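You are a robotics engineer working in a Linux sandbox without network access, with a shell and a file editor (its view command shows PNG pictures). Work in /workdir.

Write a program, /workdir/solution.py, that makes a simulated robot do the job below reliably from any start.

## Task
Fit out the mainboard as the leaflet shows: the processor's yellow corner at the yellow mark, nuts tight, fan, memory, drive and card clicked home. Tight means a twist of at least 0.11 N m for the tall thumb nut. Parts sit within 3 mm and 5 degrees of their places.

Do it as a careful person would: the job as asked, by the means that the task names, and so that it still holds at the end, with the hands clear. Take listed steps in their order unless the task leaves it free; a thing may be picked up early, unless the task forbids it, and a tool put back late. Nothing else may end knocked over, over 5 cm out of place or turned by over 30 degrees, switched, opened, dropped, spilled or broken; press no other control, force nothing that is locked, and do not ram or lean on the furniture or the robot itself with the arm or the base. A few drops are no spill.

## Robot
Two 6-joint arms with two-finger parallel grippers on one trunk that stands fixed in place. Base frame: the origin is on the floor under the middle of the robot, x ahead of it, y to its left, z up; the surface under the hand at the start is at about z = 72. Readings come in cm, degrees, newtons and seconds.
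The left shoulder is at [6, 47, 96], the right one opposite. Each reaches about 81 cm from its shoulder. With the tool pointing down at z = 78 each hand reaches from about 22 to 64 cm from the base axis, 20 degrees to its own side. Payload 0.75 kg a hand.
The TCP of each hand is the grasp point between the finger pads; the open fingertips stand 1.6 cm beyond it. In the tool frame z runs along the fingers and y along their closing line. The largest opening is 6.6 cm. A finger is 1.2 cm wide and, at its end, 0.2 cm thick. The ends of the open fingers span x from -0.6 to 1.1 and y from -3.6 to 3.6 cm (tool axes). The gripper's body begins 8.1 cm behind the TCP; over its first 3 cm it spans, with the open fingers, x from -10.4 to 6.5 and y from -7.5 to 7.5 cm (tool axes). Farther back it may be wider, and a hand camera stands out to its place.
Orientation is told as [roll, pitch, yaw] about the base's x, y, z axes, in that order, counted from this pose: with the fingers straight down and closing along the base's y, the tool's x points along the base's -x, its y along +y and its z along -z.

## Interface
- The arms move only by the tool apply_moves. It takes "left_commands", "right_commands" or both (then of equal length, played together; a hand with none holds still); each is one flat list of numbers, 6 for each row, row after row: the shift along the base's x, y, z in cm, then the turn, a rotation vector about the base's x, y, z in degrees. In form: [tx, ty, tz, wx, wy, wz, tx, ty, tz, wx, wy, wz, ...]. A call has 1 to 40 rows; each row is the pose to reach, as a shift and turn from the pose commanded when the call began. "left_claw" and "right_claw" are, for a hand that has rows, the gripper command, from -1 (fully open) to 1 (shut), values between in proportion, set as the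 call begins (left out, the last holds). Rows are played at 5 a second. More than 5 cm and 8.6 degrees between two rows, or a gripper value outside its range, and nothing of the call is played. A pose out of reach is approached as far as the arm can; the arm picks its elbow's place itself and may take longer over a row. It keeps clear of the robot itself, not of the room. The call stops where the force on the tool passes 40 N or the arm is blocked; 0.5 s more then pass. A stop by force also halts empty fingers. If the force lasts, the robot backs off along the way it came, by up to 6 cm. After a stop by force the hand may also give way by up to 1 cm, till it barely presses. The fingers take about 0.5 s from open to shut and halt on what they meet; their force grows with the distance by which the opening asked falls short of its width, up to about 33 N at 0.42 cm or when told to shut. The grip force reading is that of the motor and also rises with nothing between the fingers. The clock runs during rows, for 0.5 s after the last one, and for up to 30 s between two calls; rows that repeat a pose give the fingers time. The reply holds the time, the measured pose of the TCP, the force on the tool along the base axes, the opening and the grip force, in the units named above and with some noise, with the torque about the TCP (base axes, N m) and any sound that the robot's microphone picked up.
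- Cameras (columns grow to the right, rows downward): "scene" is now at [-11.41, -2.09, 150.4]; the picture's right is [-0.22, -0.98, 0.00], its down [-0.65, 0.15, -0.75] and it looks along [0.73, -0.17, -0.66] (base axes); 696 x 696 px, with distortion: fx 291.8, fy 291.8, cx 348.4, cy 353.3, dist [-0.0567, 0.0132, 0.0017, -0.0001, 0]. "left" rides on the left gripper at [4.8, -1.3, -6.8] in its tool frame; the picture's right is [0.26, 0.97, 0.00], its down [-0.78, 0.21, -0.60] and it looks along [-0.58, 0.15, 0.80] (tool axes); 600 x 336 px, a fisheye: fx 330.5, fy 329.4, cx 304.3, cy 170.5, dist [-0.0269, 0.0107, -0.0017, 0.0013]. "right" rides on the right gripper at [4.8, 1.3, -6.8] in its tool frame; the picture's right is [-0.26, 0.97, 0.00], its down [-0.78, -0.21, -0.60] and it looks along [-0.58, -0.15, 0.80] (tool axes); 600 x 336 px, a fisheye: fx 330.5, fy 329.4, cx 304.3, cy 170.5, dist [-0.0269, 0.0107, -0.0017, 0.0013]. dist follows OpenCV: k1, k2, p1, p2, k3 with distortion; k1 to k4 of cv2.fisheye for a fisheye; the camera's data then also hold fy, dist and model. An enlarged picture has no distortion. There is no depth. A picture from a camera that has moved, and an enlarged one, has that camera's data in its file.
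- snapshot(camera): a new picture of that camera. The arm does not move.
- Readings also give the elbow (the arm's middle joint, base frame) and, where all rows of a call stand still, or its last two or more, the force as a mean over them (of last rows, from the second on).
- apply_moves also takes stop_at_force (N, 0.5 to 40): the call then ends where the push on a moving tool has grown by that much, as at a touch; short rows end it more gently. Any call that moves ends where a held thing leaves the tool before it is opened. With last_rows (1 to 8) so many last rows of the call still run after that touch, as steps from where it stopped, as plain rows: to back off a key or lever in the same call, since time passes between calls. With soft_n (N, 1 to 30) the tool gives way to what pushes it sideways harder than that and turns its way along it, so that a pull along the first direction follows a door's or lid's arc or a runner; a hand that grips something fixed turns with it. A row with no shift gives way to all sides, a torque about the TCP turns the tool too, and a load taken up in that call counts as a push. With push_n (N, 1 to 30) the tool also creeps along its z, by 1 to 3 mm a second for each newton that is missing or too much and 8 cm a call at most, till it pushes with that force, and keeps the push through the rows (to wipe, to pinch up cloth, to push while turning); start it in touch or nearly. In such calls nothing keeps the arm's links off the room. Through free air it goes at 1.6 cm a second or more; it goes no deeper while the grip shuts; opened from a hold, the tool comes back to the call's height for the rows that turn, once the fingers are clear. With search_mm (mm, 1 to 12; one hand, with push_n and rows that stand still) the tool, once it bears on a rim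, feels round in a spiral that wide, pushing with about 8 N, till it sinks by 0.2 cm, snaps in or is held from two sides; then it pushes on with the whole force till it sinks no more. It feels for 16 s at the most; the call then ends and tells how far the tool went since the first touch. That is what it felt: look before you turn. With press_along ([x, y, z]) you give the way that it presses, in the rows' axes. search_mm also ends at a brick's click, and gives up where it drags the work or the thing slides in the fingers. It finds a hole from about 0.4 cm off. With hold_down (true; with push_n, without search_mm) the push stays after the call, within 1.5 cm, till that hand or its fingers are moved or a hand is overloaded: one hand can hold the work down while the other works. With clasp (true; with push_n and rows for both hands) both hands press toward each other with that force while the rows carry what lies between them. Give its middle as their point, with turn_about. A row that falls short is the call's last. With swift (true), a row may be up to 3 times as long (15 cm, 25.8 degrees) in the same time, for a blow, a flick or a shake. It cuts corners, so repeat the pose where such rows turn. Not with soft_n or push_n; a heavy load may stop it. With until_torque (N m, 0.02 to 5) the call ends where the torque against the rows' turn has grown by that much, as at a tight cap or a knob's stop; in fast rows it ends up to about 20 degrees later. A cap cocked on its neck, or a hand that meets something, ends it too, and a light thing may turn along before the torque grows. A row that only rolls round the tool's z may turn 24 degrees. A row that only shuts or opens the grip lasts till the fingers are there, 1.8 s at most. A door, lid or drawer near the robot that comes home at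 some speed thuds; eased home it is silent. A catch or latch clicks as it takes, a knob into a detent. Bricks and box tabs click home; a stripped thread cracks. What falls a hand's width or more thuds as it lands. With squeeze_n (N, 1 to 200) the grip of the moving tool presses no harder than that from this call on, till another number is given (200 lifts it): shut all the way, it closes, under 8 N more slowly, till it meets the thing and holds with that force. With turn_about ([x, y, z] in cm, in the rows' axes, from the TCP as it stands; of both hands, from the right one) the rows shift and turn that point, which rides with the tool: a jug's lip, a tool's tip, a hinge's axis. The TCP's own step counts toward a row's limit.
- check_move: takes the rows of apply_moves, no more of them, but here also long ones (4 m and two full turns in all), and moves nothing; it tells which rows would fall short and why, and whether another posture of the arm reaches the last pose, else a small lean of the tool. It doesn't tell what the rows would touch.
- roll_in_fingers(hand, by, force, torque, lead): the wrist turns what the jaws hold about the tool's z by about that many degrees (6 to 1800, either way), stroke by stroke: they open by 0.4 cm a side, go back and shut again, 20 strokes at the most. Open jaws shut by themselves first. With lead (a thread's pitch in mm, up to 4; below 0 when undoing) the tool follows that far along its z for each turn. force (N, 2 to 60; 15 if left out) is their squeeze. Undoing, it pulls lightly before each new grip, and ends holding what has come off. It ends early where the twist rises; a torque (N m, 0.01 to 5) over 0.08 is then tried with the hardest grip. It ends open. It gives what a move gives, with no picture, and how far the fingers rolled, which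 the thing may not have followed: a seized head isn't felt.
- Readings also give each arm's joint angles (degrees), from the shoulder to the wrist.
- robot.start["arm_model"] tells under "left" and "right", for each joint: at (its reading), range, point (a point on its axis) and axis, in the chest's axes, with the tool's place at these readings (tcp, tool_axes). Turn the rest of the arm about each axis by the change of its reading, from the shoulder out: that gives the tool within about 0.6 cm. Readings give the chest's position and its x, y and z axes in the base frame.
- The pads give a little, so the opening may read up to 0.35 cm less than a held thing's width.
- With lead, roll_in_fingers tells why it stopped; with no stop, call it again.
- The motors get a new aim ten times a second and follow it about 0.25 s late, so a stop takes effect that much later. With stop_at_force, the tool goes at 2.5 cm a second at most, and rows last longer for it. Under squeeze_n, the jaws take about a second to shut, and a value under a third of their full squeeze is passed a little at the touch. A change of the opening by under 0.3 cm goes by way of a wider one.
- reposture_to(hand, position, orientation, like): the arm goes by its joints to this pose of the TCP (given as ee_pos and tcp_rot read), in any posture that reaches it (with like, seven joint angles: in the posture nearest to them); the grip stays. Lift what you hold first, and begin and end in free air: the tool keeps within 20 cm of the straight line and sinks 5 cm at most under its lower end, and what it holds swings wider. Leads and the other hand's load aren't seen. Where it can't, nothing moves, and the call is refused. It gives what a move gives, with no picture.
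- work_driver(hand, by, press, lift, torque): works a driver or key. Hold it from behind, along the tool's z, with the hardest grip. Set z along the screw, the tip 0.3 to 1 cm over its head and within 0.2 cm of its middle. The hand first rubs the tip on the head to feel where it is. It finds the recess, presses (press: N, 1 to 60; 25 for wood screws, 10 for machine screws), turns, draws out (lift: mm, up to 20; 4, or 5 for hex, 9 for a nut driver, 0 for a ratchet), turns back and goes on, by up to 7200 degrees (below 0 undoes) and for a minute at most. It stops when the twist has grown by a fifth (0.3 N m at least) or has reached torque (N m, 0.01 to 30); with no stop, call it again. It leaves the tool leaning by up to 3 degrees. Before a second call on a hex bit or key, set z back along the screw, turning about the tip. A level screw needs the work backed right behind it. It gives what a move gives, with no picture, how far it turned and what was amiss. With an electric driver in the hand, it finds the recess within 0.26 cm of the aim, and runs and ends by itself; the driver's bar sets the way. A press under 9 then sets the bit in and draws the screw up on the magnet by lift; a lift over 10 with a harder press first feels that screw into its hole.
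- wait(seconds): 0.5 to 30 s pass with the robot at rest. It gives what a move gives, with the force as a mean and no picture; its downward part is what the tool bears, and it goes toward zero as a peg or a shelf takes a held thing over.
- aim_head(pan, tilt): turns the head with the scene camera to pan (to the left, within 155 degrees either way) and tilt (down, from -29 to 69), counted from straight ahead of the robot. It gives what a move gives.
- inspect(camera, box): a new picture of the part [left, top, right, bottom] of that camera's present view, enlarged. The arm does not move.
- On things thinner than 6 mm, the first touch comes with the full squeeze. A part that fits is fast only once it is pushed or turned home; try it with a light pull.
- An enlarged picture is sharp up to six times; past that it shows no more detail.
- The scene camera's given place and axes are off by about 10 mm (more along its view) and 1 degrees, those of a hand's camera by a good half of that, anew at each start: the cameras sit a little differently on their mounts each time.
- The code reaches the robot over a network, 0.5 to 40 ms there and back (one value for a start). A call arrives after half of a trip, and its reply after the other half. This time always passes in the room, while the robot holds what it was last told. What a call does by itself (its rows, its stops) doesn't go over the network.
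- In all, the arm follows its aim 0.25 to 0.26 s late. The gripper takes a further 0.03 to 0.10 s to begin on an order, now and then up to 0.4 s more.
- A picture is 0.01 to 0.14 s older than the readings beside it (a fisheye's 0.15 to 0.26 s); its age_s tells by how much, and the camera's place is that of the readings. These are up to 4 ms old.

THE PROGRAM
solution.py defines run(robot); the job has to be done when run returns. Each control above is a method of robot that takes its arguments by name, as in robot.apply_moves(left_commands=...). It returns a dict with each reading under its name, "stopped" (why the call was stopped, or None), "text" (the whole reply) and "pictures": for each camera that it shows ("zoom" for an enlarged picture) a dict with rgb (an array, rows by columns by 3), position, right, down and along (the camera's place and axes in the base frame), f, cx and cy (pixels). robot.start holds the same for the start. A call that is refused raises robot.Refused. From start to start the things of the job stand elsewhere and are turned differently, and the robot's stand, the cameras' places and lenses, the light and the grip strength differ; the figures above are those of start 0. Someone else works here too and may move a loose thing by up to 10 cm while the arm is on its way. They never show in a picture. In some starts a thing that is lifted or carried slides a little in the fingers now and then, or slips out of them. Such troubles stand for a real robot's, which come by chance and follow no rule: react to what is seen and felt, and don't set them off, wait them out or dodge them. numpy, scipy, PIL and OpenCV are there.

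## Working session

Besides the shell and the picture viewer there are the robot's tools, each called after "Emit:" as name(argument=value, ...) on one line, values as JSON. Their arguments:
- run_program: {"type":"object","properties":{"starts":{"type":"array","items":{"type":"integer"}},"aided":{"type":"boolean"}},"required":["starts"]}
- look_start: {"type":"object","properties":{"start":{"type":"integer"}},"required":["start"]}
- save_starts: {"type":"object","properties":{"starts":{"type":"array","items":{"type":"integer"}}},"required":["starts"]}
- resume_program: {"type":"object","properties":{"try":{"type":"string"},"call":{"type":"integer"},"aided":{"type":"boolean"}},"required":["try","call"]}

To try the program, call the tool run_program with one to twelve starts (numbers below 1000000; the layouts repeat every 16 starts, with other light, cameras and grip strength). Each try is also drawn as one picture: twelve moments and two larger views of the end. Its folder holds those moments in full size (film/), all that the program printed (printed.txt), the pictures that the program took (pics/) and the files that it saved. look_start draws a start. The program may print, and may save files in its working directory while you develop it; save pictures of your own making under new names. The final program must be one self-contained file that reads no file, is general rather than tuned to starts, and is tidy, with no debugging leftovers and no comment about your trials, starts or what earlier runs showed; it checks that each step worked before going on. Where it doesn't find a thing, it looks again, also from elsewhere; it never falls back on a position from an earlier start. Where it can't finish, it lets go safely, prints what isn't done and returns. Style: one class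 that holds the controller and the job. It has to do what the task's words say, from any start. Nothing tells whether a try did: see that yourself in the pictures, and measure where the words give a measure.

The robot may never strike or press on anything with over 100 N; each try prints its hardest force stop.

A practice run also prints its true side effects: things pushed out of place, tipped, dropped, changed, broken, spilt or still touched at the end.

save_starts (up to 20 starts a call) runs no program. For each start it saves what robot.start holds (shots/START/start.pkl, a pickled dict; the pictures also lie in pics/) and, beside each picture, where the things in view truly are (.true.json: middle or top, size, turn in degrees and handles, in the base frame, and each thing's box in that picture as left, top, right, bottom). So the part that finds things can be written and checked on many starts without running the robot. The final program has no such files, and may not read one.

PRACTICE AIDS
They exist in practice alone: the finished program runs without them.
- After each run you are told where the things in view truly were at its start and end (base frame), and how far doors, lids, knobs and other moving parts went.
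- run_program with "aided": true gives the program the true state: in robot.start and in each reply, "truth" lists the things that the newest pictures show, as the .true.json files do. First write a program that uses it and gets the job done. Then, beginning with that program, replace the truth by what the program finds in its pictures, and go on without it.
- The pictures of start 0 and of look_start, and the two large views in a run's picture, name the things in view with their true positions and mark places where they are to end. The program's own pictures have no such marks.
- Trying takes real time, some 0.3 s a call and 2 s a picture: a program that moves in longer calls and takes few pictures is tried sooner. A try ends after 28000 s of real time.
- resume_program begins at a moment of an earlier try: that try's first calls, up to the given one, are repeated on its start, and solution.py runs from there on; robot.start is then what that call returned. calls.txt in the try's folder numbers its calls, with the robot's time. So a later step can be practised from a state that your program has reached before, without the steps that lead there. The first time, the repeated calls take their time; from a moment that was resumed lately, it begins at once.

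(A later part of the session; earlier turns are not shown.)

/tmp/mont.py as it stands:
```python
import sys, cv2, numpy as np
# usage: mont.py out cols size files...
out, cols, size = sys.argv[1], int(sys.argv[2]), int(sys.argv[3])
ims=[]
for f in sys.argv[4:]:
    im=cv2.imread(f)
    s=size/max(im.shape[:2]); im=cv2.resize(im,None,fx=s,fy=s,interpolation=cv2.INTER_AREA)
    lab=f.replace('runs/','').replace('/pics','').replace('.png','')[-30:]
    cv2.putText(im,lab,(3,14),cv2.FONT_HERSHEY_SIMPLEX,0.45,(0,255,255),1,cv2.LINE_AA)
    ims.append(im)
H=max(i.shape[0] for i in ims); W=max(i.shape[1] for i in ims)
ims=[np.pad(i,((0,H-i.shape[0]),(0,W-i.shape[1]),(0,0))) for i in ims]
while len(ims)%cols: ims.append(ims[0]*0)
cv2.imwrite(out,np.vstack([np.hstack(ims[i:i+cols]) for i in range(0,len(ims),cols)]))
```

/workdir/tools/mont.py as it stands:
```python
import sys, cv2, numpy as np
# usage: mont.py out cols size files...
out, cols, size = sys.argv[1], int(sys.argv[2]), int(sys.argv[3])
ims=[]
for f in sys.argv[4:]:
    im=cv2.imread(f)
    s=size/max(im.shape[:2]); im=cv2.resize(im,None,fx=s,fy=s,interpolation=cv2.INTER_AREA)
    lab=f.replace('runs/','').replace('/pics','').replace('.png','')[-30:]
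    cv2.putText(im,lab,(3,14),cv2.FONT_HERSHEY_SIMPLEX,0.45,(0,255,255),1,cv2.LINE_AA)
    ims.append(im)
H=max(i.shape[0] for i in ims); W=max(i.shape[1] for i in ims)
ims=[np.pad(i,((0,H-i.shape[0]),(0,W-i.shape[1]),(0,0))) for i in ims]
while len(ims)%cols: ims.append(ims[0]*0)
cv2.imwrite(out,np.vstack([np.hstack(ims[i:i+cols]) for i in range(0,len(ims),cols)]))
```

View /workdir/view/m.png

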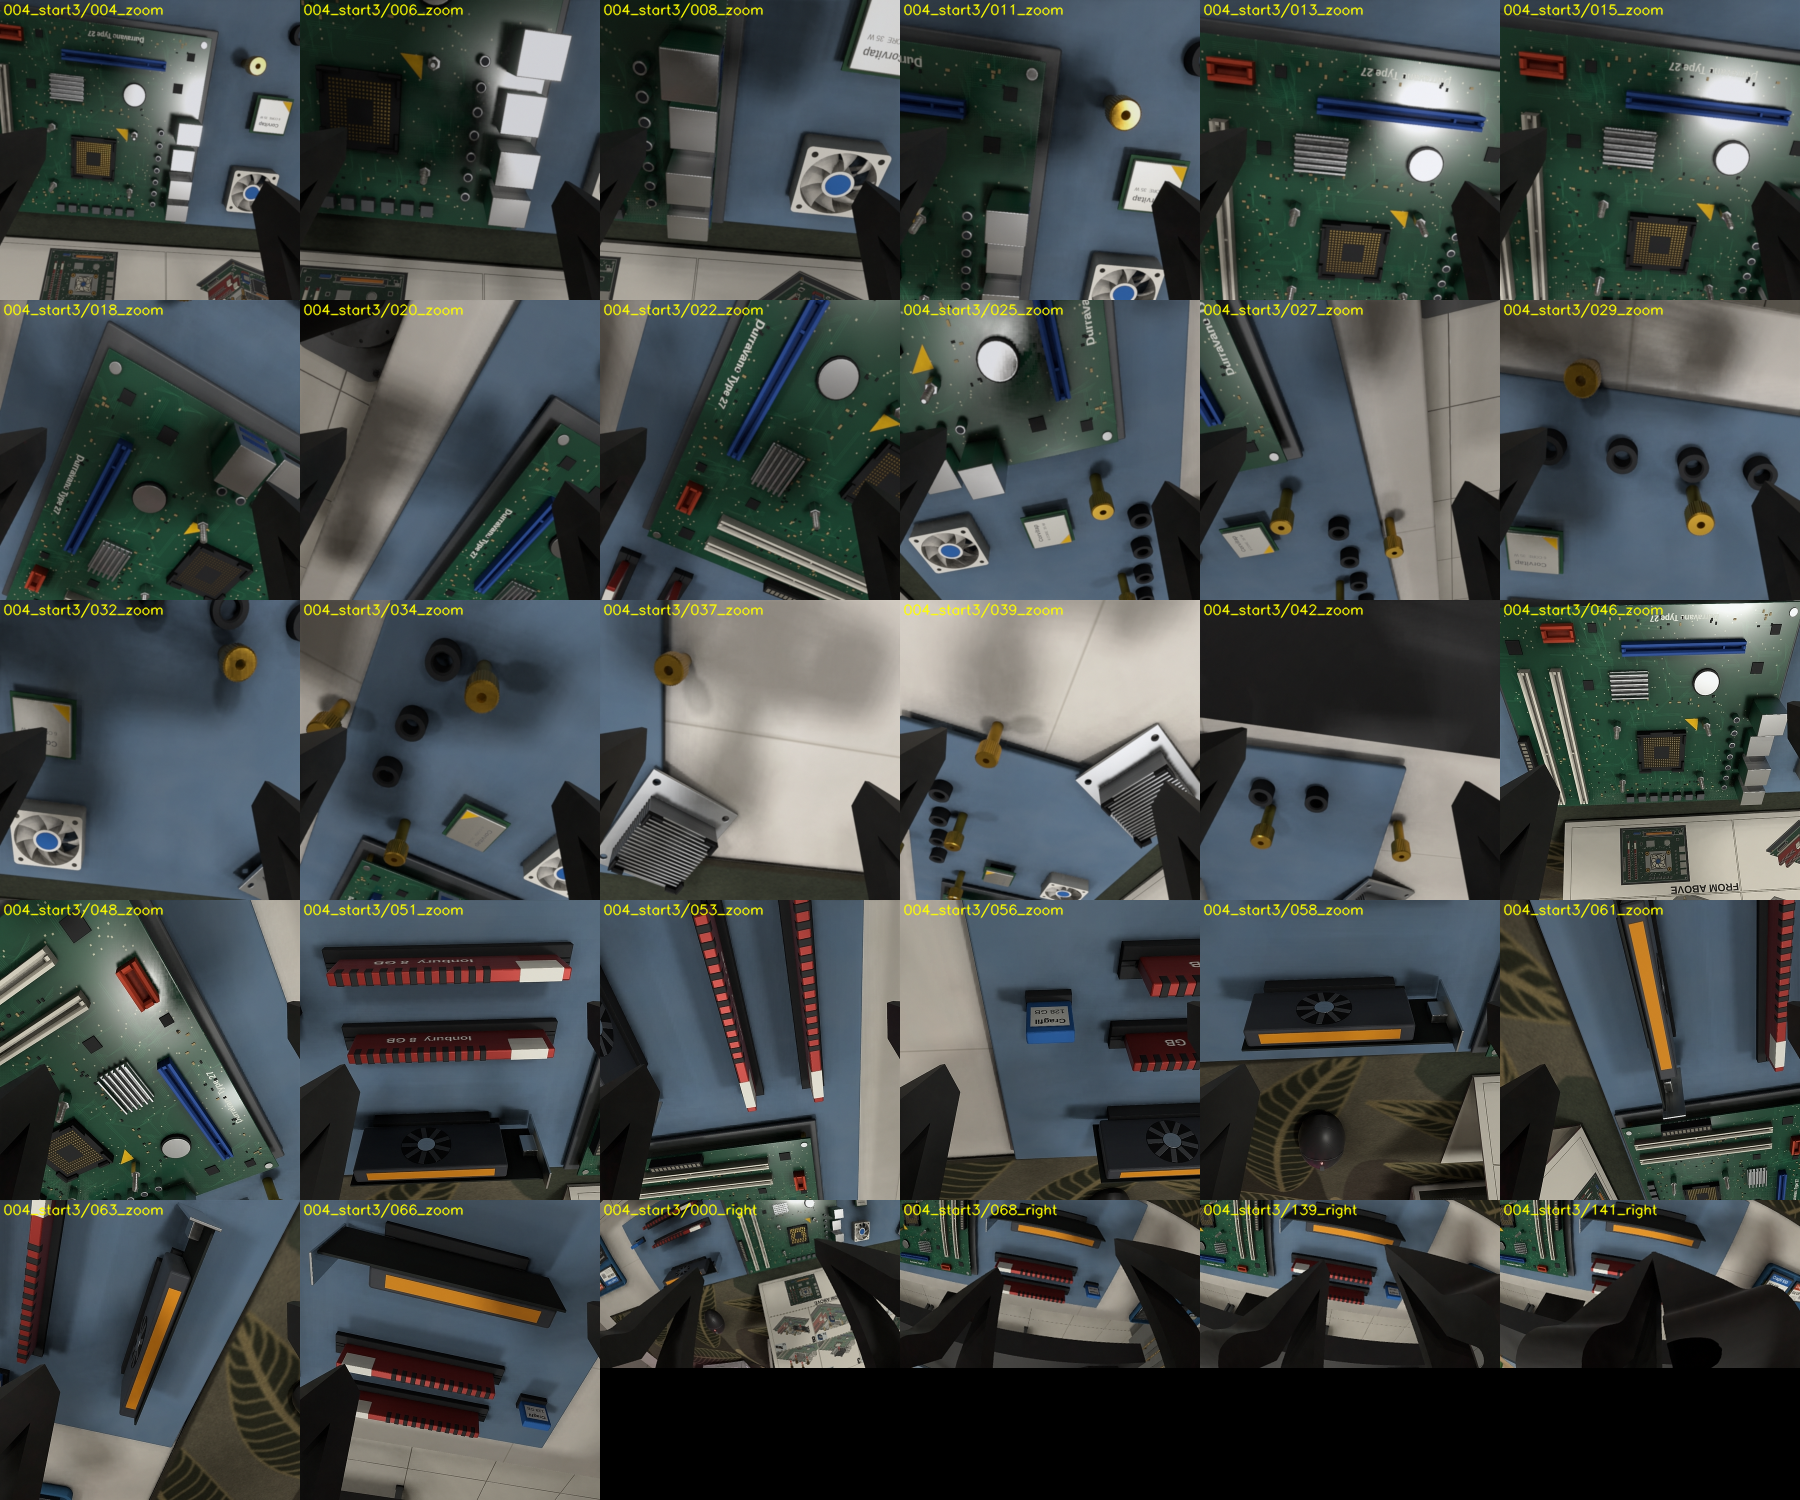

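```bash
cd /workdir; cat > /tmp/t.py <<'EOF'
import pickle, numpy as np
np.set_printoptions(precision=2, suppress=True, linewidth=200)
L, s = pickle.load(open('runs/004_start3/log.pkl','rb'))
print(L[1][2].keys())
seen=set()
prev={h:np.array(s[h+'_ee_pos']) for h in ('left','right')}
for i,(n,k,r,p) in enumerate(L):
    if n!='apply_moves': continue
    h='left' if 'left_commands' in k else 'right'
    rows=np.reshape(k[h+'_commands'],(-1,6))
    extra=[l for l in r['text'].split('\n') if not l.startswith(('left_','right_','time_s','chest','head','left joints allow','right joints allow'))]
    pos=np.array(r[h+'_ee_pos'])
    if i<14 or 50<i<78: print(i,h[0],len(rows),r['time_s'],rows[-1,:3],pos-prev[h],r[h+'_joint angles'],r[h+'_force'],str(extra)[:150] if extra else '')
    prev[h]=pos
EOF
python3 /tmp/t.py
```

```text
dict_keys(['stopped', 'text', 'time_s', 'left_ee_pos', 'left_tcp_rot', 'left_force', 'left_wrist_torque', 'left_finger_gap', 'left_grip_force', 'left_joint angles', 'left_elbow', 'left hand out of reach, approached as far as the arm can', 'right_ee_pos', 'right_tcp_rot', 'right_force', 'right_wrist_torque', 'right_finger_gap', 'right_grip_force', 'right_joint angles', 'right_elbow', "left joints allow a turn about the tool's z of", 'chest position', 'chest axes', 'head pan, tilt', 'truth'])
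0 r 18 4.1 [ -8.79 -44.41  -1.68] [ -9.19 -44.28  -0.86] [-24.1, -29.1, 0.0, 127.4, 1.1, 82.0, -24.2] [-3.2, 2.0, 1.3] 
1 l 11 6.3 [ -0.14 -24.96   0.69] [  0.16 -20.43   0.25] [54.7, 53.1, 0.0, 16.4, 6.4, 114.5, 45.0] [-6.0, 9.0, -2.7] ['left hand out of reach, approached as far as the arm can: row 8 (row 8: the arm is stretched; short by 1.8 cm and 1.0 degrees)']
3 l 8 8.4 [  7.62   1.   -13.52] [  6.92   1.09 -13.55] [48.5, 62.0, 0.0, 25.4, 5.6, 97.7, 36.8] [-13.3, 16.1, -0.4] 
5 l 5 10.0 [-3.02  6.   -0.74] [-2.96  6.33 -2.13] [50.7, 35.8, 0.0, 79.3, -6.4, 61.6, 41.2] [10.7, -12.5, -2.4] 
7 l 5 11.6 [-5.98 -1.    0.74] [-5.96 -0.87  0.7 ] [52.2, 35.7, 0.0, 78.3, 5.9, 72.0, 37.9] [3.4, -4.1, -5.4] 
9 l 7 13.5 [  0. -12.   0.] [  0.4  -12.27   1.35] [59.2, 65.0, 0.0, 19.6, 6.1, 99.0, 47.8] [-9.7, 14.4, -0.2] 
11 l 6 14.3 [ 9. -1.  0.] [ 0.04 -0.12  0.07] [59.2, 66.3, 0.0, 16.9, 6.1, 100.3, 47.8] [-6.6, 11.4, 0.2] ['left hand out of reach, approached as far as the arm can: row 1 (row 1: joint 2 at its end (1 is at the shoulder); short by 2.0 cm and 0.0 degrees)'
13 l 11 17.0 [ 0.19 11.1  -0.4 ] [ 0.05 11.18 -1.65] [54.1, 34.2, 0.0, 81.0, 2.1, 64.5, -29.1] [8.5, -12.8, -2.3] 
52 r 20 74.4 [ 7.23 -7.83 -0.49] [ 5.   -5.31 -0.28] [24.3, 25.6, 0.0, 80.8, 1.6, 79.8, 175.2] [-11.1, -5.0, -1.2] ['right hand out of reach, approached as far as the arm can: row 13 (row 13: joint 6 at its end (1 is at the shoulder); short by 0.1 cm and 4.0 degree
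54 r 23 75.2 [-14.28   5.13   0.43] [-0.02  0.02  0.  ] [24.2, 25.6, 0.0, 80.7, 1.7, 79.8, 175.3] [-12.4, -5.6, -1.8] ['right hand out of reach, approached as far as the arm can: row 1 (row 1: joint 6 at its end (1 is at the shoulder); short by 0.7 cm and 8.0 degrees)
56 r 2 76.1 [0.1 0.  0. ] [ 0.07 -0.09 -0.01] [24.1, 25.7, 0.0, 80.6, 1.7, 79.9, 175.3] [-13.2, -5.4, -1.9] 
57 r 2 77.0 [0.1 0.  0. ] [ 0.16 -0.06  0.08] [24.0, 25.9, 0.0, 80.2, 1.7, 80.2, 175.3] [-14.3, -5.8, -1.8] 
58 r 2 77.9 [0.1 0.  0. ] [ 0.05 -0.01 -0.09] [24.0, 26.1, 0.0, 80.0, 1.8, 80.2, 175.3] [-14.5, -6.1, -2.2] 
59 r 2 78.8 [0.1 0.  0. ] [0.13 0.05 0.05] [23.9, 26.3, 0.0, 79.6, 1.8, 80.4, 175.2] [-12.2, -5.1, -2.0] 
60 r 2 79.8 [0.1 0.  0. ] [ 0.09 -0.01 -0.02] [23.9, 26.4, 0.0, 79.4, 1.8, 80.4, 175.2] [-13.5, -6.9, -1.4] 
61 r 2 80.7 [0.1 0.  0. ] [ 0.04  0.01 -0.04] [23.9, 26.6, 0.0, 79.3, 1.8, 80.5, 175.2] [-13.7, -6.1, -2.2] 
62 r 2 81.6 [0.1 0.  0. ] [0.13 0.06 0.04] [23.8, 26.8, 0.0, 78.8, 1.8, 80.7, 175.2] [-14.5, -6.2, -2.3] 
63 r 2 82.5 [0.1 0.  0. ] [0.15 0.01 0.  ] [23.8, 27.0, 0.0, 78.4, 1.8, 80.8, 175.1] [-14.7, -6.2, -2.2] 
64 r 2 83.5 [-0.1  0.   0. ] [0.02 0.   0.01] [23.8, 27.0, 0.0, 78.4, 1.8, 80.8, 175.1] [-11.1, -4.7, -1.2] 
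65 r 2 84.4 [-0.1  0.   0. ] [0. 0. 0.] [23.8, 27.1, 0.0, 78.3, 1.8, 80.8, 175.1] [-5.3, -2.5, 0.9] 
66 r 2 85.3 [-0.1  0.   0. ] [ 0.    0.   -0.01] [23.8, 27.1, 0.0, 78.4, 1.8, 80.8, 175.1] [-1.2, 0.4, 0.9] 
67 r 2 86.2 [-0.1  0.   0. ] [-0.01  0.   -0.02] [23.8, 27.1, 0.0, 78.4, 1.8, 80.8, 175.1] [5.1, 2.1, 3.0] 
68 r 2 87.1 [-0.1  0.   0. ] [-0.13 -0.08 -0.13] [23.8, 27.1, 0.0, 78.7, 1.8, 80.7, 175.1] [6.8, 3.2, 3.1] 
69 r 2 88.0 [-0.1  0.   0. ] [-0.18 -0.05 -0.22] [23.8, 27.1, 0.0, 79.2, 1.8, 80.6, 175.1] [9.0, 3.4, 2.4] 
70 r 2 89.0 [-0.1  0.   0. ] [-0.09 -0.01 -0.15] [23.8, 27.0, 0.0, 79.5, 1.8, 80.4, 175.1] [8.8, 4.2, 2.1] 
71 r 2 89.9 [-0.1  0.   0. ] [-0.12  0.02 -0.12] [23.9, 27.0, 0.0, 79.7, 1.8, 80.3, 175.2] [10.8, 4.5, 3.0] 
72 r 2 90.8 [-0.1  0.   0. ] [-0.13 -0.01 -0.17] [24.0, 27.0, 0.0, 80.2, 1.8, 80.1, 175.2] [11.2, 4.6, 1.5] 
73 r 2 91.7 [-0.1  0.   0. ] [-0.11 -0.03 -0.15] [24.0, 27.0, 0.0, 80.5, 1.8, 79.9, 175.3] [11.9, 4.6, -0.4] 
74 r 2 92.7 [-0.1  0.   0. ] [-0.02  0.    0.  ] [24.0, 27.0, 0.0, 80.6, 1.8, 79.9, 175.3] [12.3, 5.8, 0.9] 
75 r 2 93.6 [-0.1  0.   0. ] [-0.16  0.01 -0.22] [24.0, 26.9, 0.0, 81.1, 1.9, 79.6, 175.3] [14.7, 5.4, 0.8] 
76 r 2 94.5 [0.  0.1 0. ] [-0.1   0.   -0.06] [24.1, 26.9, 0.0, 81.2, 1.9, 79.5, 175.3] [10.9, 4.7, -1.0] 
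77 r 2 95.4 [0.  0.1 0. ] [-0.01  0.    0.01] [24.1, 26.9, 0.0, 81.3, 1.9, 79.5, 175.3] [10.7, 4.1, -1.2] 
```

```bash
cd /workdir; cat > /tmp/t.py <<'EOF'
import pickle, numpy as np
from scipy.spatial.transform import Rotation as Rot
np.set_printoptions(precision=2, suppress=True, linewidth=200)
L, s = pickle.load(open('runs/004_start3/log.pkl','rb'))
def fk(m,q):
    R=np.eye(3); t=np.zeros(3); ax=[]; pt=[]
    for i in (0,1,3,4,5,6):
        a=np.array(m['axis'][i]); a/=np.linalg.norm(a); p=np.array(m['point'][i])
        ax.append(R@a); pt.append(R@p+t)
        Ri=Rot.from_rotvec(a*np.radians(q[i]-m['at'][i])).as_matrix()
        t=t+R@(p-Ri@p); R=R@Ri
    P=R@m['tcp']+t
    J=np.array([np.r_[np.cross(a,P-p)/100,a] for a,p in zip(ax,pt)]).T
    return P+[0,0,96],R@np.array(m['tool_axes']).T,J
h='right'; prev=None
for i,(n,k,r,p) in enumerate(L):
    if n!='apply_moves' or i<75 or i>115: continue
    rows=np.reshape(k[h+'_commands'],(-1,6))
    P,R,J=fk(s['arm_model'][h],r[h+'_joint angles'])
    tau=J.T@np.r_[r[h+'_force'],r[h+'_wrist_torque']]
    pos=np.array(r[h+'_ee_pos'])
    if prev is not None: print(i,rows[-1,:3],pos-prev,r[h+'_tcp_rot'],tau)
    prev=pos
e=[]
for i,(n,k,r,p) in enumerate(L[:55]):
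    for h in ('left','right'):
        if n=='apply_moves':
            P,R,J=fk(s['arm_model'][h],r[h+'_joint angles']); Rr=Rot.from_euler('xyz',r[h+'_tcp_rot'],degrees=True).as_matrix()@np.diag([-1,1,-1])
            e.append(np.r_[P-r[h+'_ee_pos'],Rot.from_matrix(R@Rr.T).as_rotvec(degrees=True)])
print(np.abs(e).max(0), np.std(e,0))
for h in ('left','right'):
    out=[]
    for i,(n,k,r,p) in enumerate(L):
        if n=='inspect' and k['camera']==h:
            r=L[i-1][2]; c=p['zoom']; Rr=Rot.from_euler('xyz',r[h+'_tcp_rot'],degrees=True).as_matrix()@np.diag([-1,1,-1])
            out.append(np.r_[Rr.T@(c['position']-r[h+'_ee_pos']),Rr.T@c['right'],Rr.T@c['along'],c['f'],c['cx'],c['cy']])
    np.set_printoptions(precision=3)
    print(np.mean(out,0),np.std(out,0))
print(L[2][2].keys(), L[2][3])
EOF
python3 /tmp/t.py
```

```text
76 [0.  0.1 0. ] [-0.1   0.   -0.06] [-2.5, -7.6, -151.6] [-0.13  0.01 -3.04 -0.1  -2.22 -0.  ]
77 [0.  0.1 0. ] [-0.01  0.    0.01] [-2.5, -7.6, -151.6] [-0.29  0.12 -2.86 -0.18 -2.13 -0.05]
78 [0.  0.1 0. ] [-0.04  0.13  0.  ] [-2.5, -7.5, -151.5] [ 0.1  -0.13 -2.87 -0.03 -1.95 -0.04]
79 [0.  0.1 0. ] [-0.03  0.1   0.01] [-2.4, -7.5, -151.6] [-0.25  1.13  0.11 -0.26 -0.57 -0.04]
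80 [0.  0.1 0. ] [0.01 0.01 0.03] [-2.4, -7.5, -151.6] [-0.16  1.69  1.17 -0.21  0.01 -0.06]
81 [0.  0.1 0. ] [-0.02  0.11  0.05] [-2.5, -7.4, -151.3] [ 0.07  1.38  1.02 -0.07 -0.1   0.  ]
82 [0.  0.1 0. ] [0.   0.04 0.03] [-2.6, -7.4, -151.3] [-0.08  1.41  1.64 -0.18  0.48  0.  ]
83 [0.  0.1 0. ] [0.   0.07 0.02] [-2.6, -7.3, -151.3] [-0.06  1.91  2.48 -0.14  0.76 -0.03]
84 [ 0.  -0.1  0. ] [0.01 0.02 0.03] [-2.6, -7.2, -151.3] [ 0.17  1.8   2.17 -0.09  0.6  -0.07]
85 [ 0.  -0.1  0. ] [-0.01  0.01  0.03] [-2.6, -7.2, -151.3] [-0.07  2.04  2.09 -0.17  0.36 -0.02]
86 [ 0.  -0.1  0. ] [0.01 0.   0.03] [-2.6, -7.2, -151.3] [0.78 1.48 1.48 0.22 0.2  0.02]
87 [ 0.  -0.1  0. ] [ 0.02 -0.04  0.01] [-2.6, -7.2, -151.3] [ 0.01  0.02 -1.9  -0.01 -1.42  0.01]
88 [ 0.  -0.1  0. ] [ 0.03 -0.06  0.02] [-2.6, -7.2, -151.3] [ 0.37  0.33 -1.67  0.17 -1.38  0.03]
89 [ 0.  -0.1  0. ] [ 0.02 -0.04  0.01] [-2.6, -7.2, -151.3] [ 0.17  0.04 -1.59  0.06 -1.23 -0.  ]
90 [ 0.  -0.1  0. ] [ 0.02 -0.04 -0.02] [-2.6, -7.2, -151.3] [ 0.21  0.66 -1.18  0.07 -1.23  0.02]
91 [ 0.  -0.1  0. ] [ 0.02 -0.13 -0.01] [-2.7, -7.2, -151.3] [ 0.73 -0.85 -4.19  0.4  -2.63  0.04]
92 [ 0.  -0.1  0. ] [-0.06 -0.06 -0.07] [-2.6, -7.3, -151.6] [-0.07 -0.99 -4.03  0.13 -2.41 -0.01]
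93 [ 0.  -0.1  0. ] [-0.02 -0.01 -0.01] [-2.6, -7.3, -151.6] [ 0.05 -1.03 -4.05  0.18 -2.39 -0.03]
94 [ 0.  -0.1  0. ] [-0.04 -0.2  -0.17] [-2.5, -7.5, -151.8] [ 0.34  0.31 -2.76  0.28 -2.17  0.05]
95 [ 0.  -0.1  0. ] [ 0.04 -0.06  0.02] [-2.5, -7.5, -151.9] [ 0.04 -0.21 -3.25  0.15 -2.31  0.03]
96 [0.  0.  0.1] [ 0.   -0.07  0.02] [-2.5, -7.5, -151.9] [ 0.11 -0.4  -3.95  0.17 -2.78  0.02]
97 [0.  0.  0.1] [-0.01  0.    0.  ] [-2.5, -7.5, -151.9] [-0.31  0.45 -2.92  0.01 -2.58  0.02]
98 [0.  0.  0.1] [-0.07 -0.01  0.03] [-2.5, -7.6, -151.8] [-0.24  1.53 -0.28 -0.01 -1.19  0.04]
99 [0.  0.  0.1] [-0.07 -0.04  0.05] [-2.6, -7.9, -151.8] [ 0.44  1.74  0.6   0.27 -0.64  0.05]
100 [0.  0.  0.1] [0.01 0.   0.03] [-2.6, -7.9, -151.8] [-0.36  1.55 -0.43 -0.07 -1.31 -0.01]
101 [0.  0.  0.1] [-0.04 -0.03  0.08] [-2.6, -8.0, -151.8] [0.18 2.58 2.14 0.14 0.1  0.01]
102 [0.  0.  0.1] [ 0.   -0.01  0.05] [-2.6, -8.0, -151.8] [-0.01  2.28  1.31  0.02 -0.35  0.03]
103 [0.  0.  0.1] [-0.04 -0.02  0.05] [-2.6, -8.2, -151.8] [-0.    2.78  1.74  0.05 -0.29  0.03]
104 [ 0.   0.  -0.1] [0.03 0.01 0.05] [-2.6, -8.1, -151.8] [ 0.31  2.55  0.74  0.17 -0.82  0.02]
105 [ 0.   0.  -0.1] [0.02 0.03 0.03] [-2.6, -8.0, -151.8] [-0.37  1.46 -0.07 -0.14 -0.7  -0.03]
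106 [ 0.   0.  -0.1] [0.08 0.01 0.03] [-2.5, -7.8, -151.8] [-0.02 -0.2  -3.35  0.08 -2.27  0.02]
107 [ 0.   0.  -0.1] [0.   0.   0.02] [-2.5, -7.7, -151.8] [ 0.25  0.57 -1.23  0.2  -1.12 -0.01]
108 [ 0.   0.  -0.1] [0.05 0.02 0.01] [-2.5, -7.5, -151.8] [-0.01 -0.01 -2.45  0.1  -1.64  0.01]
109 [ 0.   0.  -0.1] [ 0.06  0.02 -0.03] [-2.5, -7.3, -151.9] [-0.09 -0.68 -3.98  0.04 -2.49  0.01]
110 [ 0.   0.  -0.1] [ 0.03  0.01 -0.01] [-2.5, -7.2, -151.9] [-0.41 -0.19 -2.93 -0.03 -1.93  0.04]
111 [ 0.   0.  -0.1] [-0.01 -0.01  0.  ] [-2.5, -7.2, -151.9] [-0.15 -0.58 -3.05  0.06 -1.84  0.06]
112 [ 0.   0.  -0.1] [ 0.02  0.   -0.09] [-2.5, -7.1, -151.9] [-0.04 -1.05 -4.06  0.14 -2.4   0.02]
113 [ 0.   0.  -0.1] [ 0.04  0.02 -0.03] [-2.4, -6.9, -151.9] [-0.29 -0.87 -3.6   0.04 -2.11  0.05]
114 [ 0.   0.  -0.1] [-0.01 -0.01 -0.01] [-2.4, -6.9, -151.9] [ 0.18 -0.83 -3.06  0.18 -1.71  0.04]
115 [ 0.   0.  -0.1] [0.05 0.02 0.01] [-2.4, -6.8, -151.9] [ 0.16 -1.19 -3.85  0.24 -2.16  0.04]
[0.06 0.05 0.05 0.12 0.15 0.1 ] [0.02 0.02 0.02 0.04 0.05 0.05]
[  4.721  -1.165  -6.723   0.256   0.967  -0.002  -0.576   0.154   0.803 643.5   311.2   402.3  ] [0.079 0.036 0.019 0.001 0.    0.001 0.001 0.001 0.001 0.    0.    0.   ]
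[  4.793   1.273  -6.896  -0.256   0.967  -0.001  -0.577  -0.152   0.802 643.5   311.2   402.3  ] [0.053 0.064 0.014 0.001 0.    0.002 0.001 0.001 0.001 0.    0.    0.   ]
dict_keys(['stopped', 'text', '1.95 times; it has an f, cx and cy of its own', 'truth']) {'zoom': {'position': array([ 31.74,   1.44, 107.16]), 'right': array([-0.048,  0.999,  0.011]), 'down': array([0.869, 0.037, 0.493]), 'along': array([ 0.492,  0.033, -0.87 ]), 'f': 643.5, 'cx': 311.2, 'cy': 402.3, 'age_s': 0.219}}
```

```bash
cd /workdir; python3 tools/mont.py view/m.png 2 600 runs/004_start3/pics/{000_right,068_right,139_right,141_right}.png
```

```text
(no output)
```

View /workdir/view/m.png

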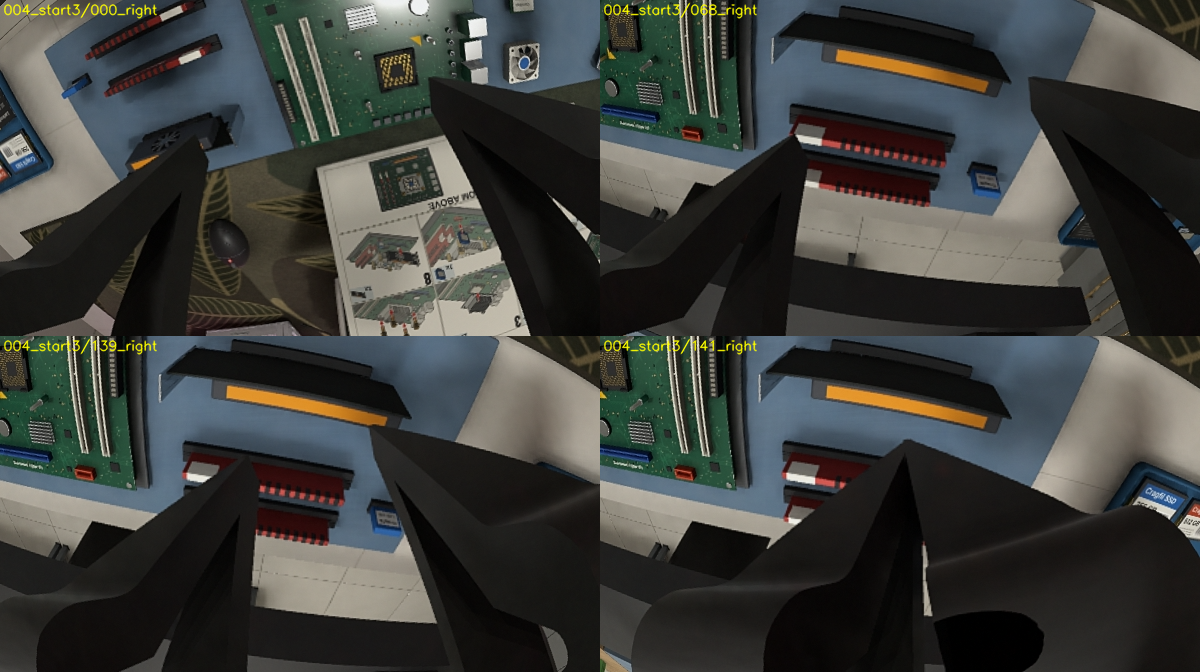

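```bash
cd /workdir; mkdir -p dev; cat > dev/sfm.py <<'EOF'
import pickle, json, glob, numpy as np, cv2
from scipy.spatial.transform import Rotation as Rot
from scipy.optimize import least_squares
np.set_printoptions(precision=2, suppress=True, linewidth=200)
def load(f, origin):
    c=json.load(open(f+'.json')); im=cv2.imread(f+'.png')
    R=np.array([c['right'],c['down'],c['along']]).T; U,_,V=np.linalg.svd(R)
    return dict(name=f,im=im,R=U@V,p=np.array(c['position'])-origin,f=c['f'],cx=c['cx'],cy=c['cy'])
def proj(v,X):
    d=(X-v['p'])@v['R']; return np.stack([v['cx']+v['f']*d[...,0]/d[...,2],v['cy']+v['f']*d[...,1]/d[...,2]],-1)
def ortho(v,z,s=40,xr=(-12,12),yr=(-14,14)):
    xs=xr[1]-np.arange(int((xr[1]-xr[0])*s))/s; ys=yr[1]-np.arange(int((yr[1]-yr[0])*s))/s
    X,Y=np.meshgrid(xs,ys,indexing='ij'); u=proj(v,np.stack([X,Y,X*0+z],-1)).astype(np.float32)
    return cv2.remap(v['im'],u[...,0],u[...,1],cv2.INTER_CUBIC)
if __name__=='__main__':
    Z=2.5
    ref=load('runs/003_start9/pics/004_zoom',np.array([40.3,-13,72]))
    views=[ref]+[load(f'runs/004_start3/pics/{n:03d}_zoom',np.array([40.3,-3,72])) for n in (4,6,8,11,13,15,18,22,25,46,48)]
    for s,o in ((14,(40.3,-13)),(7,(40.3,-3)),(6,(40.3,-13)),(15,(45.3,-3))): views.append(load(f'runs/003_start{s}/pics/004_zoom',np.array([*o,72])))
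    views.append(load('runs/002_start0/pics/006_zoom',np.array([50.3,-18,72])))
    sift=cv2.SIFT_create(contrastThreshold=0.015); F=[]
    for v in views:
        o=ortho(v,Z,40,(-16,16),(-18,18)); k,d=sift.detectAndCompute(cv2.cvtColor(o,cv2.COLOR_BGR2GRAY),None)
        P=np.array([[16-q.pt[1]/40,18-q.pt[0]/40,Z] for q in k]); F.append((P,d,proj(v,P)))
    M=[]
    for i in range(len(views)):
        for j in range(i):
            m=[a for a,b in cv2.BFMatcher().knnMatch(F[i][1],F[j][1],k=2) if a.distance<.75*b.distance]
            if len(m)<12: continue
            a=np.array([x.queryIdx for x in m]); b=np.array([x.trainIdx for x in m])
            H,inl=cv2.findHomography(F[i][0][a,:2],F[j][0][b,:2],cv2.RANSAC,0.04)
            if H is None: continue
            inl=inl.ravel()>0
            if inl.sum()>=20: M.append((i,j,F[i][2][a[inl]],F[j][2][b[inl]]))
    print(len(M),[sum(len(m[2]) for m in M if k in m[:2]) for k in range(len(views))])
    def back(v,u):
        d=np.c_[(u[:,0]-v['cx'])/v['f'],(u[:,1]-v['cy'])/v['f'],np.ones(len(u))]@v['R'].T
        return v['p']+d*((Z-v['p'][2])/d[:,2])[:,None]
    def upd(x): return [dict(v,R=Rot.from_rotvec(x[6*k+3:6*k+6]).as_matrix()@v['R'],p=v['p']+x[6*k:6*k+3]) for k,v in enumerate(views)]
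    def res(x):
        V=upd(x); r=[(proj(V[j],back(V[i],a))-b).ravel() for i,j,a,b in M]+[(proj(V[i],back(V[j],b))-a).ravel() for i,j,a,b in M]
        sg=np.concatenate([[1,1,1,.015,.015,.015] if v['f']>1200 and v['p'][2]>60 else [1,1,1,.06,.06,.06] for v in views])
        return np.concatenate(r+[x/sg])
    x=least_squares(res,np.zeros(6*len(views)),loss='soft_l1',x_scale=np.tile([1,1,1,.02,.02,.02],len(views)),max_nfev=60).x
    print(np.median(np.abs(res(x))))
    V=upd(x)
    for k,v in enumerate(V): print(v['name'][5:],x[6*k:6*k+3],np.degrees(x[6*k+3:6*k+6]))
    pickle.dump(V,open('dev/views.pkl','wb'))
    st=np.array([ortho(v,Z,50).astype(np.float32) for v in V]); st[st.sum(-1)==0]=np.nan
    cv2.imwrite('view/o.png',np.nan_to_num(np.nanmedian(st,0))*1.3)
EOF
time python3 dev/sfm.py
```

```text
107 [2572, 477, 181, 264, 444, 1886, 1145, 683, 894, 393, 1902, 647, 2939, 2606, 2430, 1581, 1108]
0.4438177544414117
003_start9/pics/004_zoom [-1.09 -3.28  1.58] [-0.69 -2.43  4.59]
004_start3/pics/004_zoom [-0.61  8.31 -7.62] [-19.86  -2.89   4.93]
004_start3/pics/006_zoom [-22.48 -18.84  10.76] [34.46 -6.77 -3.45]
004_start3/pics/008_zoom [-3.61 10.47 -4.41] [  1.41 -24.02 -67.13]
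004_start3/pics/011_zoom [ 0.48 10.95 -4.21] [-31.5  -12.58 -10.92]
004_start3/pics/013_zoom [ 3.7   2.61 -0.97] [-11.33   6.18  10.91]
004_start3/pics/015_zoom [ 3.71  2.81 -0.54] [-12.47   5.45  10.77]
004_start3/pics/018_zoom [-0.3  -0.68 -2.08] [-3.33 -3.37 10.54]
004_start3/pics/022_zoom [ 1.44 -1.13 -0.34] [ 0.92  0.54 11.16]
004_start3/pics/025_zoom [ 3.85 13.58  7.73] [-38.25   0.04 -38.88]
004_start3/pics/046_zoom [ 2.44 -1.72 -0.84] [ 1.29 -1.87  4.48]
004_start3/pics/048_zoom [ 5.06 -1.15  1.76] [-3.03  3.01  3.78]
003_start14/pics/004_zoom [ 0.07 -4.36 -1.84] [-0.68 -2.1   5.62]
003_start7/pics/004_zoom [ 0.16 -4.19 -0.01] [-0.84 -1.1   4.61]
003_start6/pics/004_zoom [ 0.45 -4.69 -3.35] [-0.96 -1.03  5.01]
003_start15/pics/004_zoom [ 0.71 -4.84  1.34] [-0.62 -1.69  5.36]
002_start0/pics/006_zoom [ 3.17 -1.86  0.36] [ 1.12 -0.44  3.53][ WARN:0@68.651] global loadsave.cpp:1063 imwrite_ Unsupported depth image for selected encoder is fallbacked to CV_8U.

real	1m8.925s
user	1m38.020s
sys	0m2.183s
```

View /workdir/view/o.png

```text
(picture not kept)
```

```bash
cd /workdir; python3 - <<'EOF'
import re
s=open('dev/sfm.py').read()
s=s.replace("if inl.sum()>=20: M.append","Pa=F[i][0][a[inl],:2]; Pb=F[j][0][b[inl],:2]\n            if inl.sum()>=25 and np.linalg.norm(Pa-Pb,axis=1).max()<4 and np.linalg.svd(Pa-Pa.mean(0))[1][1]/np.sqrt(len(Pa))>1.6: M.append")
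s=s.replace("(4,6,8,11,13,15,18,22,25,46,48)","(4,13,15,18,22,25,46,48)")
s=s.replace("np.concatenate(r+[x/sg])","np.concatenate(r+[x/sg*.9])")
s=s.replace("loss='soft_l1',","").replace("max_nfev=60","max_nfev=25")
s=s.replace("np.nan_to_num(np.nanmedian(st,0))*1.3","np.clip(np.nan_to_num(np.nanmedian(st,0))*1.3,0,255).astype(np.uint8)")
open('dev/sfm.py','w').write(s)
EOF
time python3 dev/sfm.py
```

```text
41 [1808, 281, 706, 968, 257, 526, 25, 1350, 237, 2369, 2213, 1262, 928, 936]
0.1377942139911994
003_start9/pics/004_zoom [-1.01  1.25  2.17] [ 0.14 -1.24 -0.76]
004_start3/pics/004_zoom [ 0.2   0.08 -0.44] [1.69 3.43 3.82]
004_start3/pics/013_zoom [ 0.29 -0.06 -0.62] [1.83 3.44 4.18]
004_start3/pics/015_zoom [ 0.33 -0.1  -0.16] [1.02 2.92 4.11]
004_start3/pics/018_zoom [ 0.09  0.45 -0.37] [0.7  3.4  5.48]
004_start3/pics/022_zoom [ 0.26  0.43 -0.36] [0.92 3.61 5.04]
004_start3/pics/025_zoom [ 0.89 -0.87 -0.78] [2.06 1.65 5.3 ]
004_start3/pics/046_zoom [-0.08 -0.29 -0.94] [ 2.56 -0.99 -0.83]
004_start3/pics/048_zoom [-0.05 -0.07 -1.27] [ 2.35 -1.38 -1.28]
003_start14/pics/004_zoom [ 0.02 -0.08 -1.27] [ 0.22 -0.88  0.3 ]
003_start7/pics/004_zoom [-0.83 -0.07  0.15] [ 0.27 -0.08 -0.57]
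003_start6/pics/004_zoom [ 0.24 -0.07 -2.8 ] [-0.11  0.11 -0.31]
003_start15/pics/004_zoom [-0.16 -0.16  1.5 ] [ 0.3  -0.72  0.16]
002_start0/pics/006_zoom [-0.17 -0.45 -0.38] [ 2.63 -0.26 -1.7 ]
real	0m35.860s
user	0m53.802s
sys	0m2.580s
```

View /workdir/view/o.png

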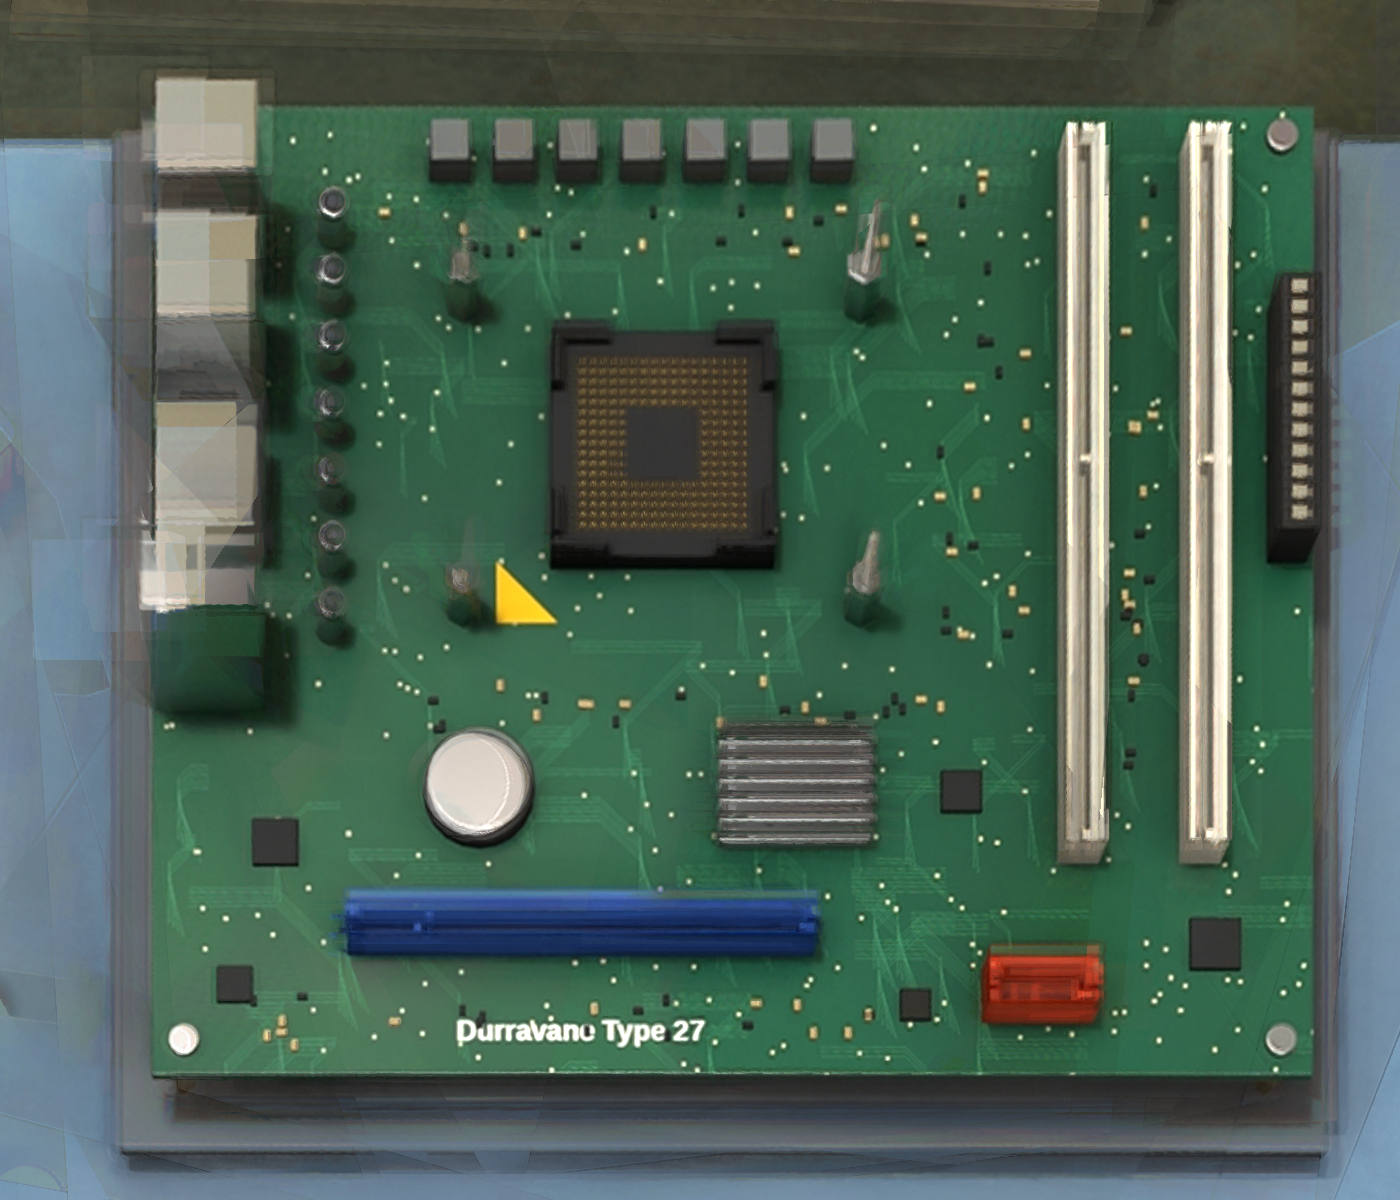

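```bash
cd /workdir
python3 - <<'EOF'
import cv2, numpy as np
def crop(f,b,S=520):
    im=cv2.imread(f)[b[1]:b[3],b[0]:b[2]]; s=S/max(im.shape[:2]); im=cv2.resize(im,None,fx=s,fy=s,interpolation=cv2.INTER_CUBIC)
    im=(255*(im/255.)**0.7).astype(np.uint8)
    return np.pad(im,((0,S-im.shape[0]),(0,S-im.shape[1]),(0,0)))
p='runs/004_start3/pics/'
ims=[crop(p+'037_zoom.png',(0,310,290,600)),crop('runs/003_start9/pics/003_zoom.png',(30,150,310,430)),crop(p+'048_zoom.png',(0,70,340,410)),
crop(p+'056_zoom.png',(220,50,600,430)),crop(p+'058_zoom.png',(60,20,560,400)),crop(p+'063_zoom.png',(100,10,550,460))]
cv2.imwrite('view/m.png',np.vstack([np.hstack(ims[:3]),np.hstack(ims[3:])]))
EOF
```

```text
(no output)
```

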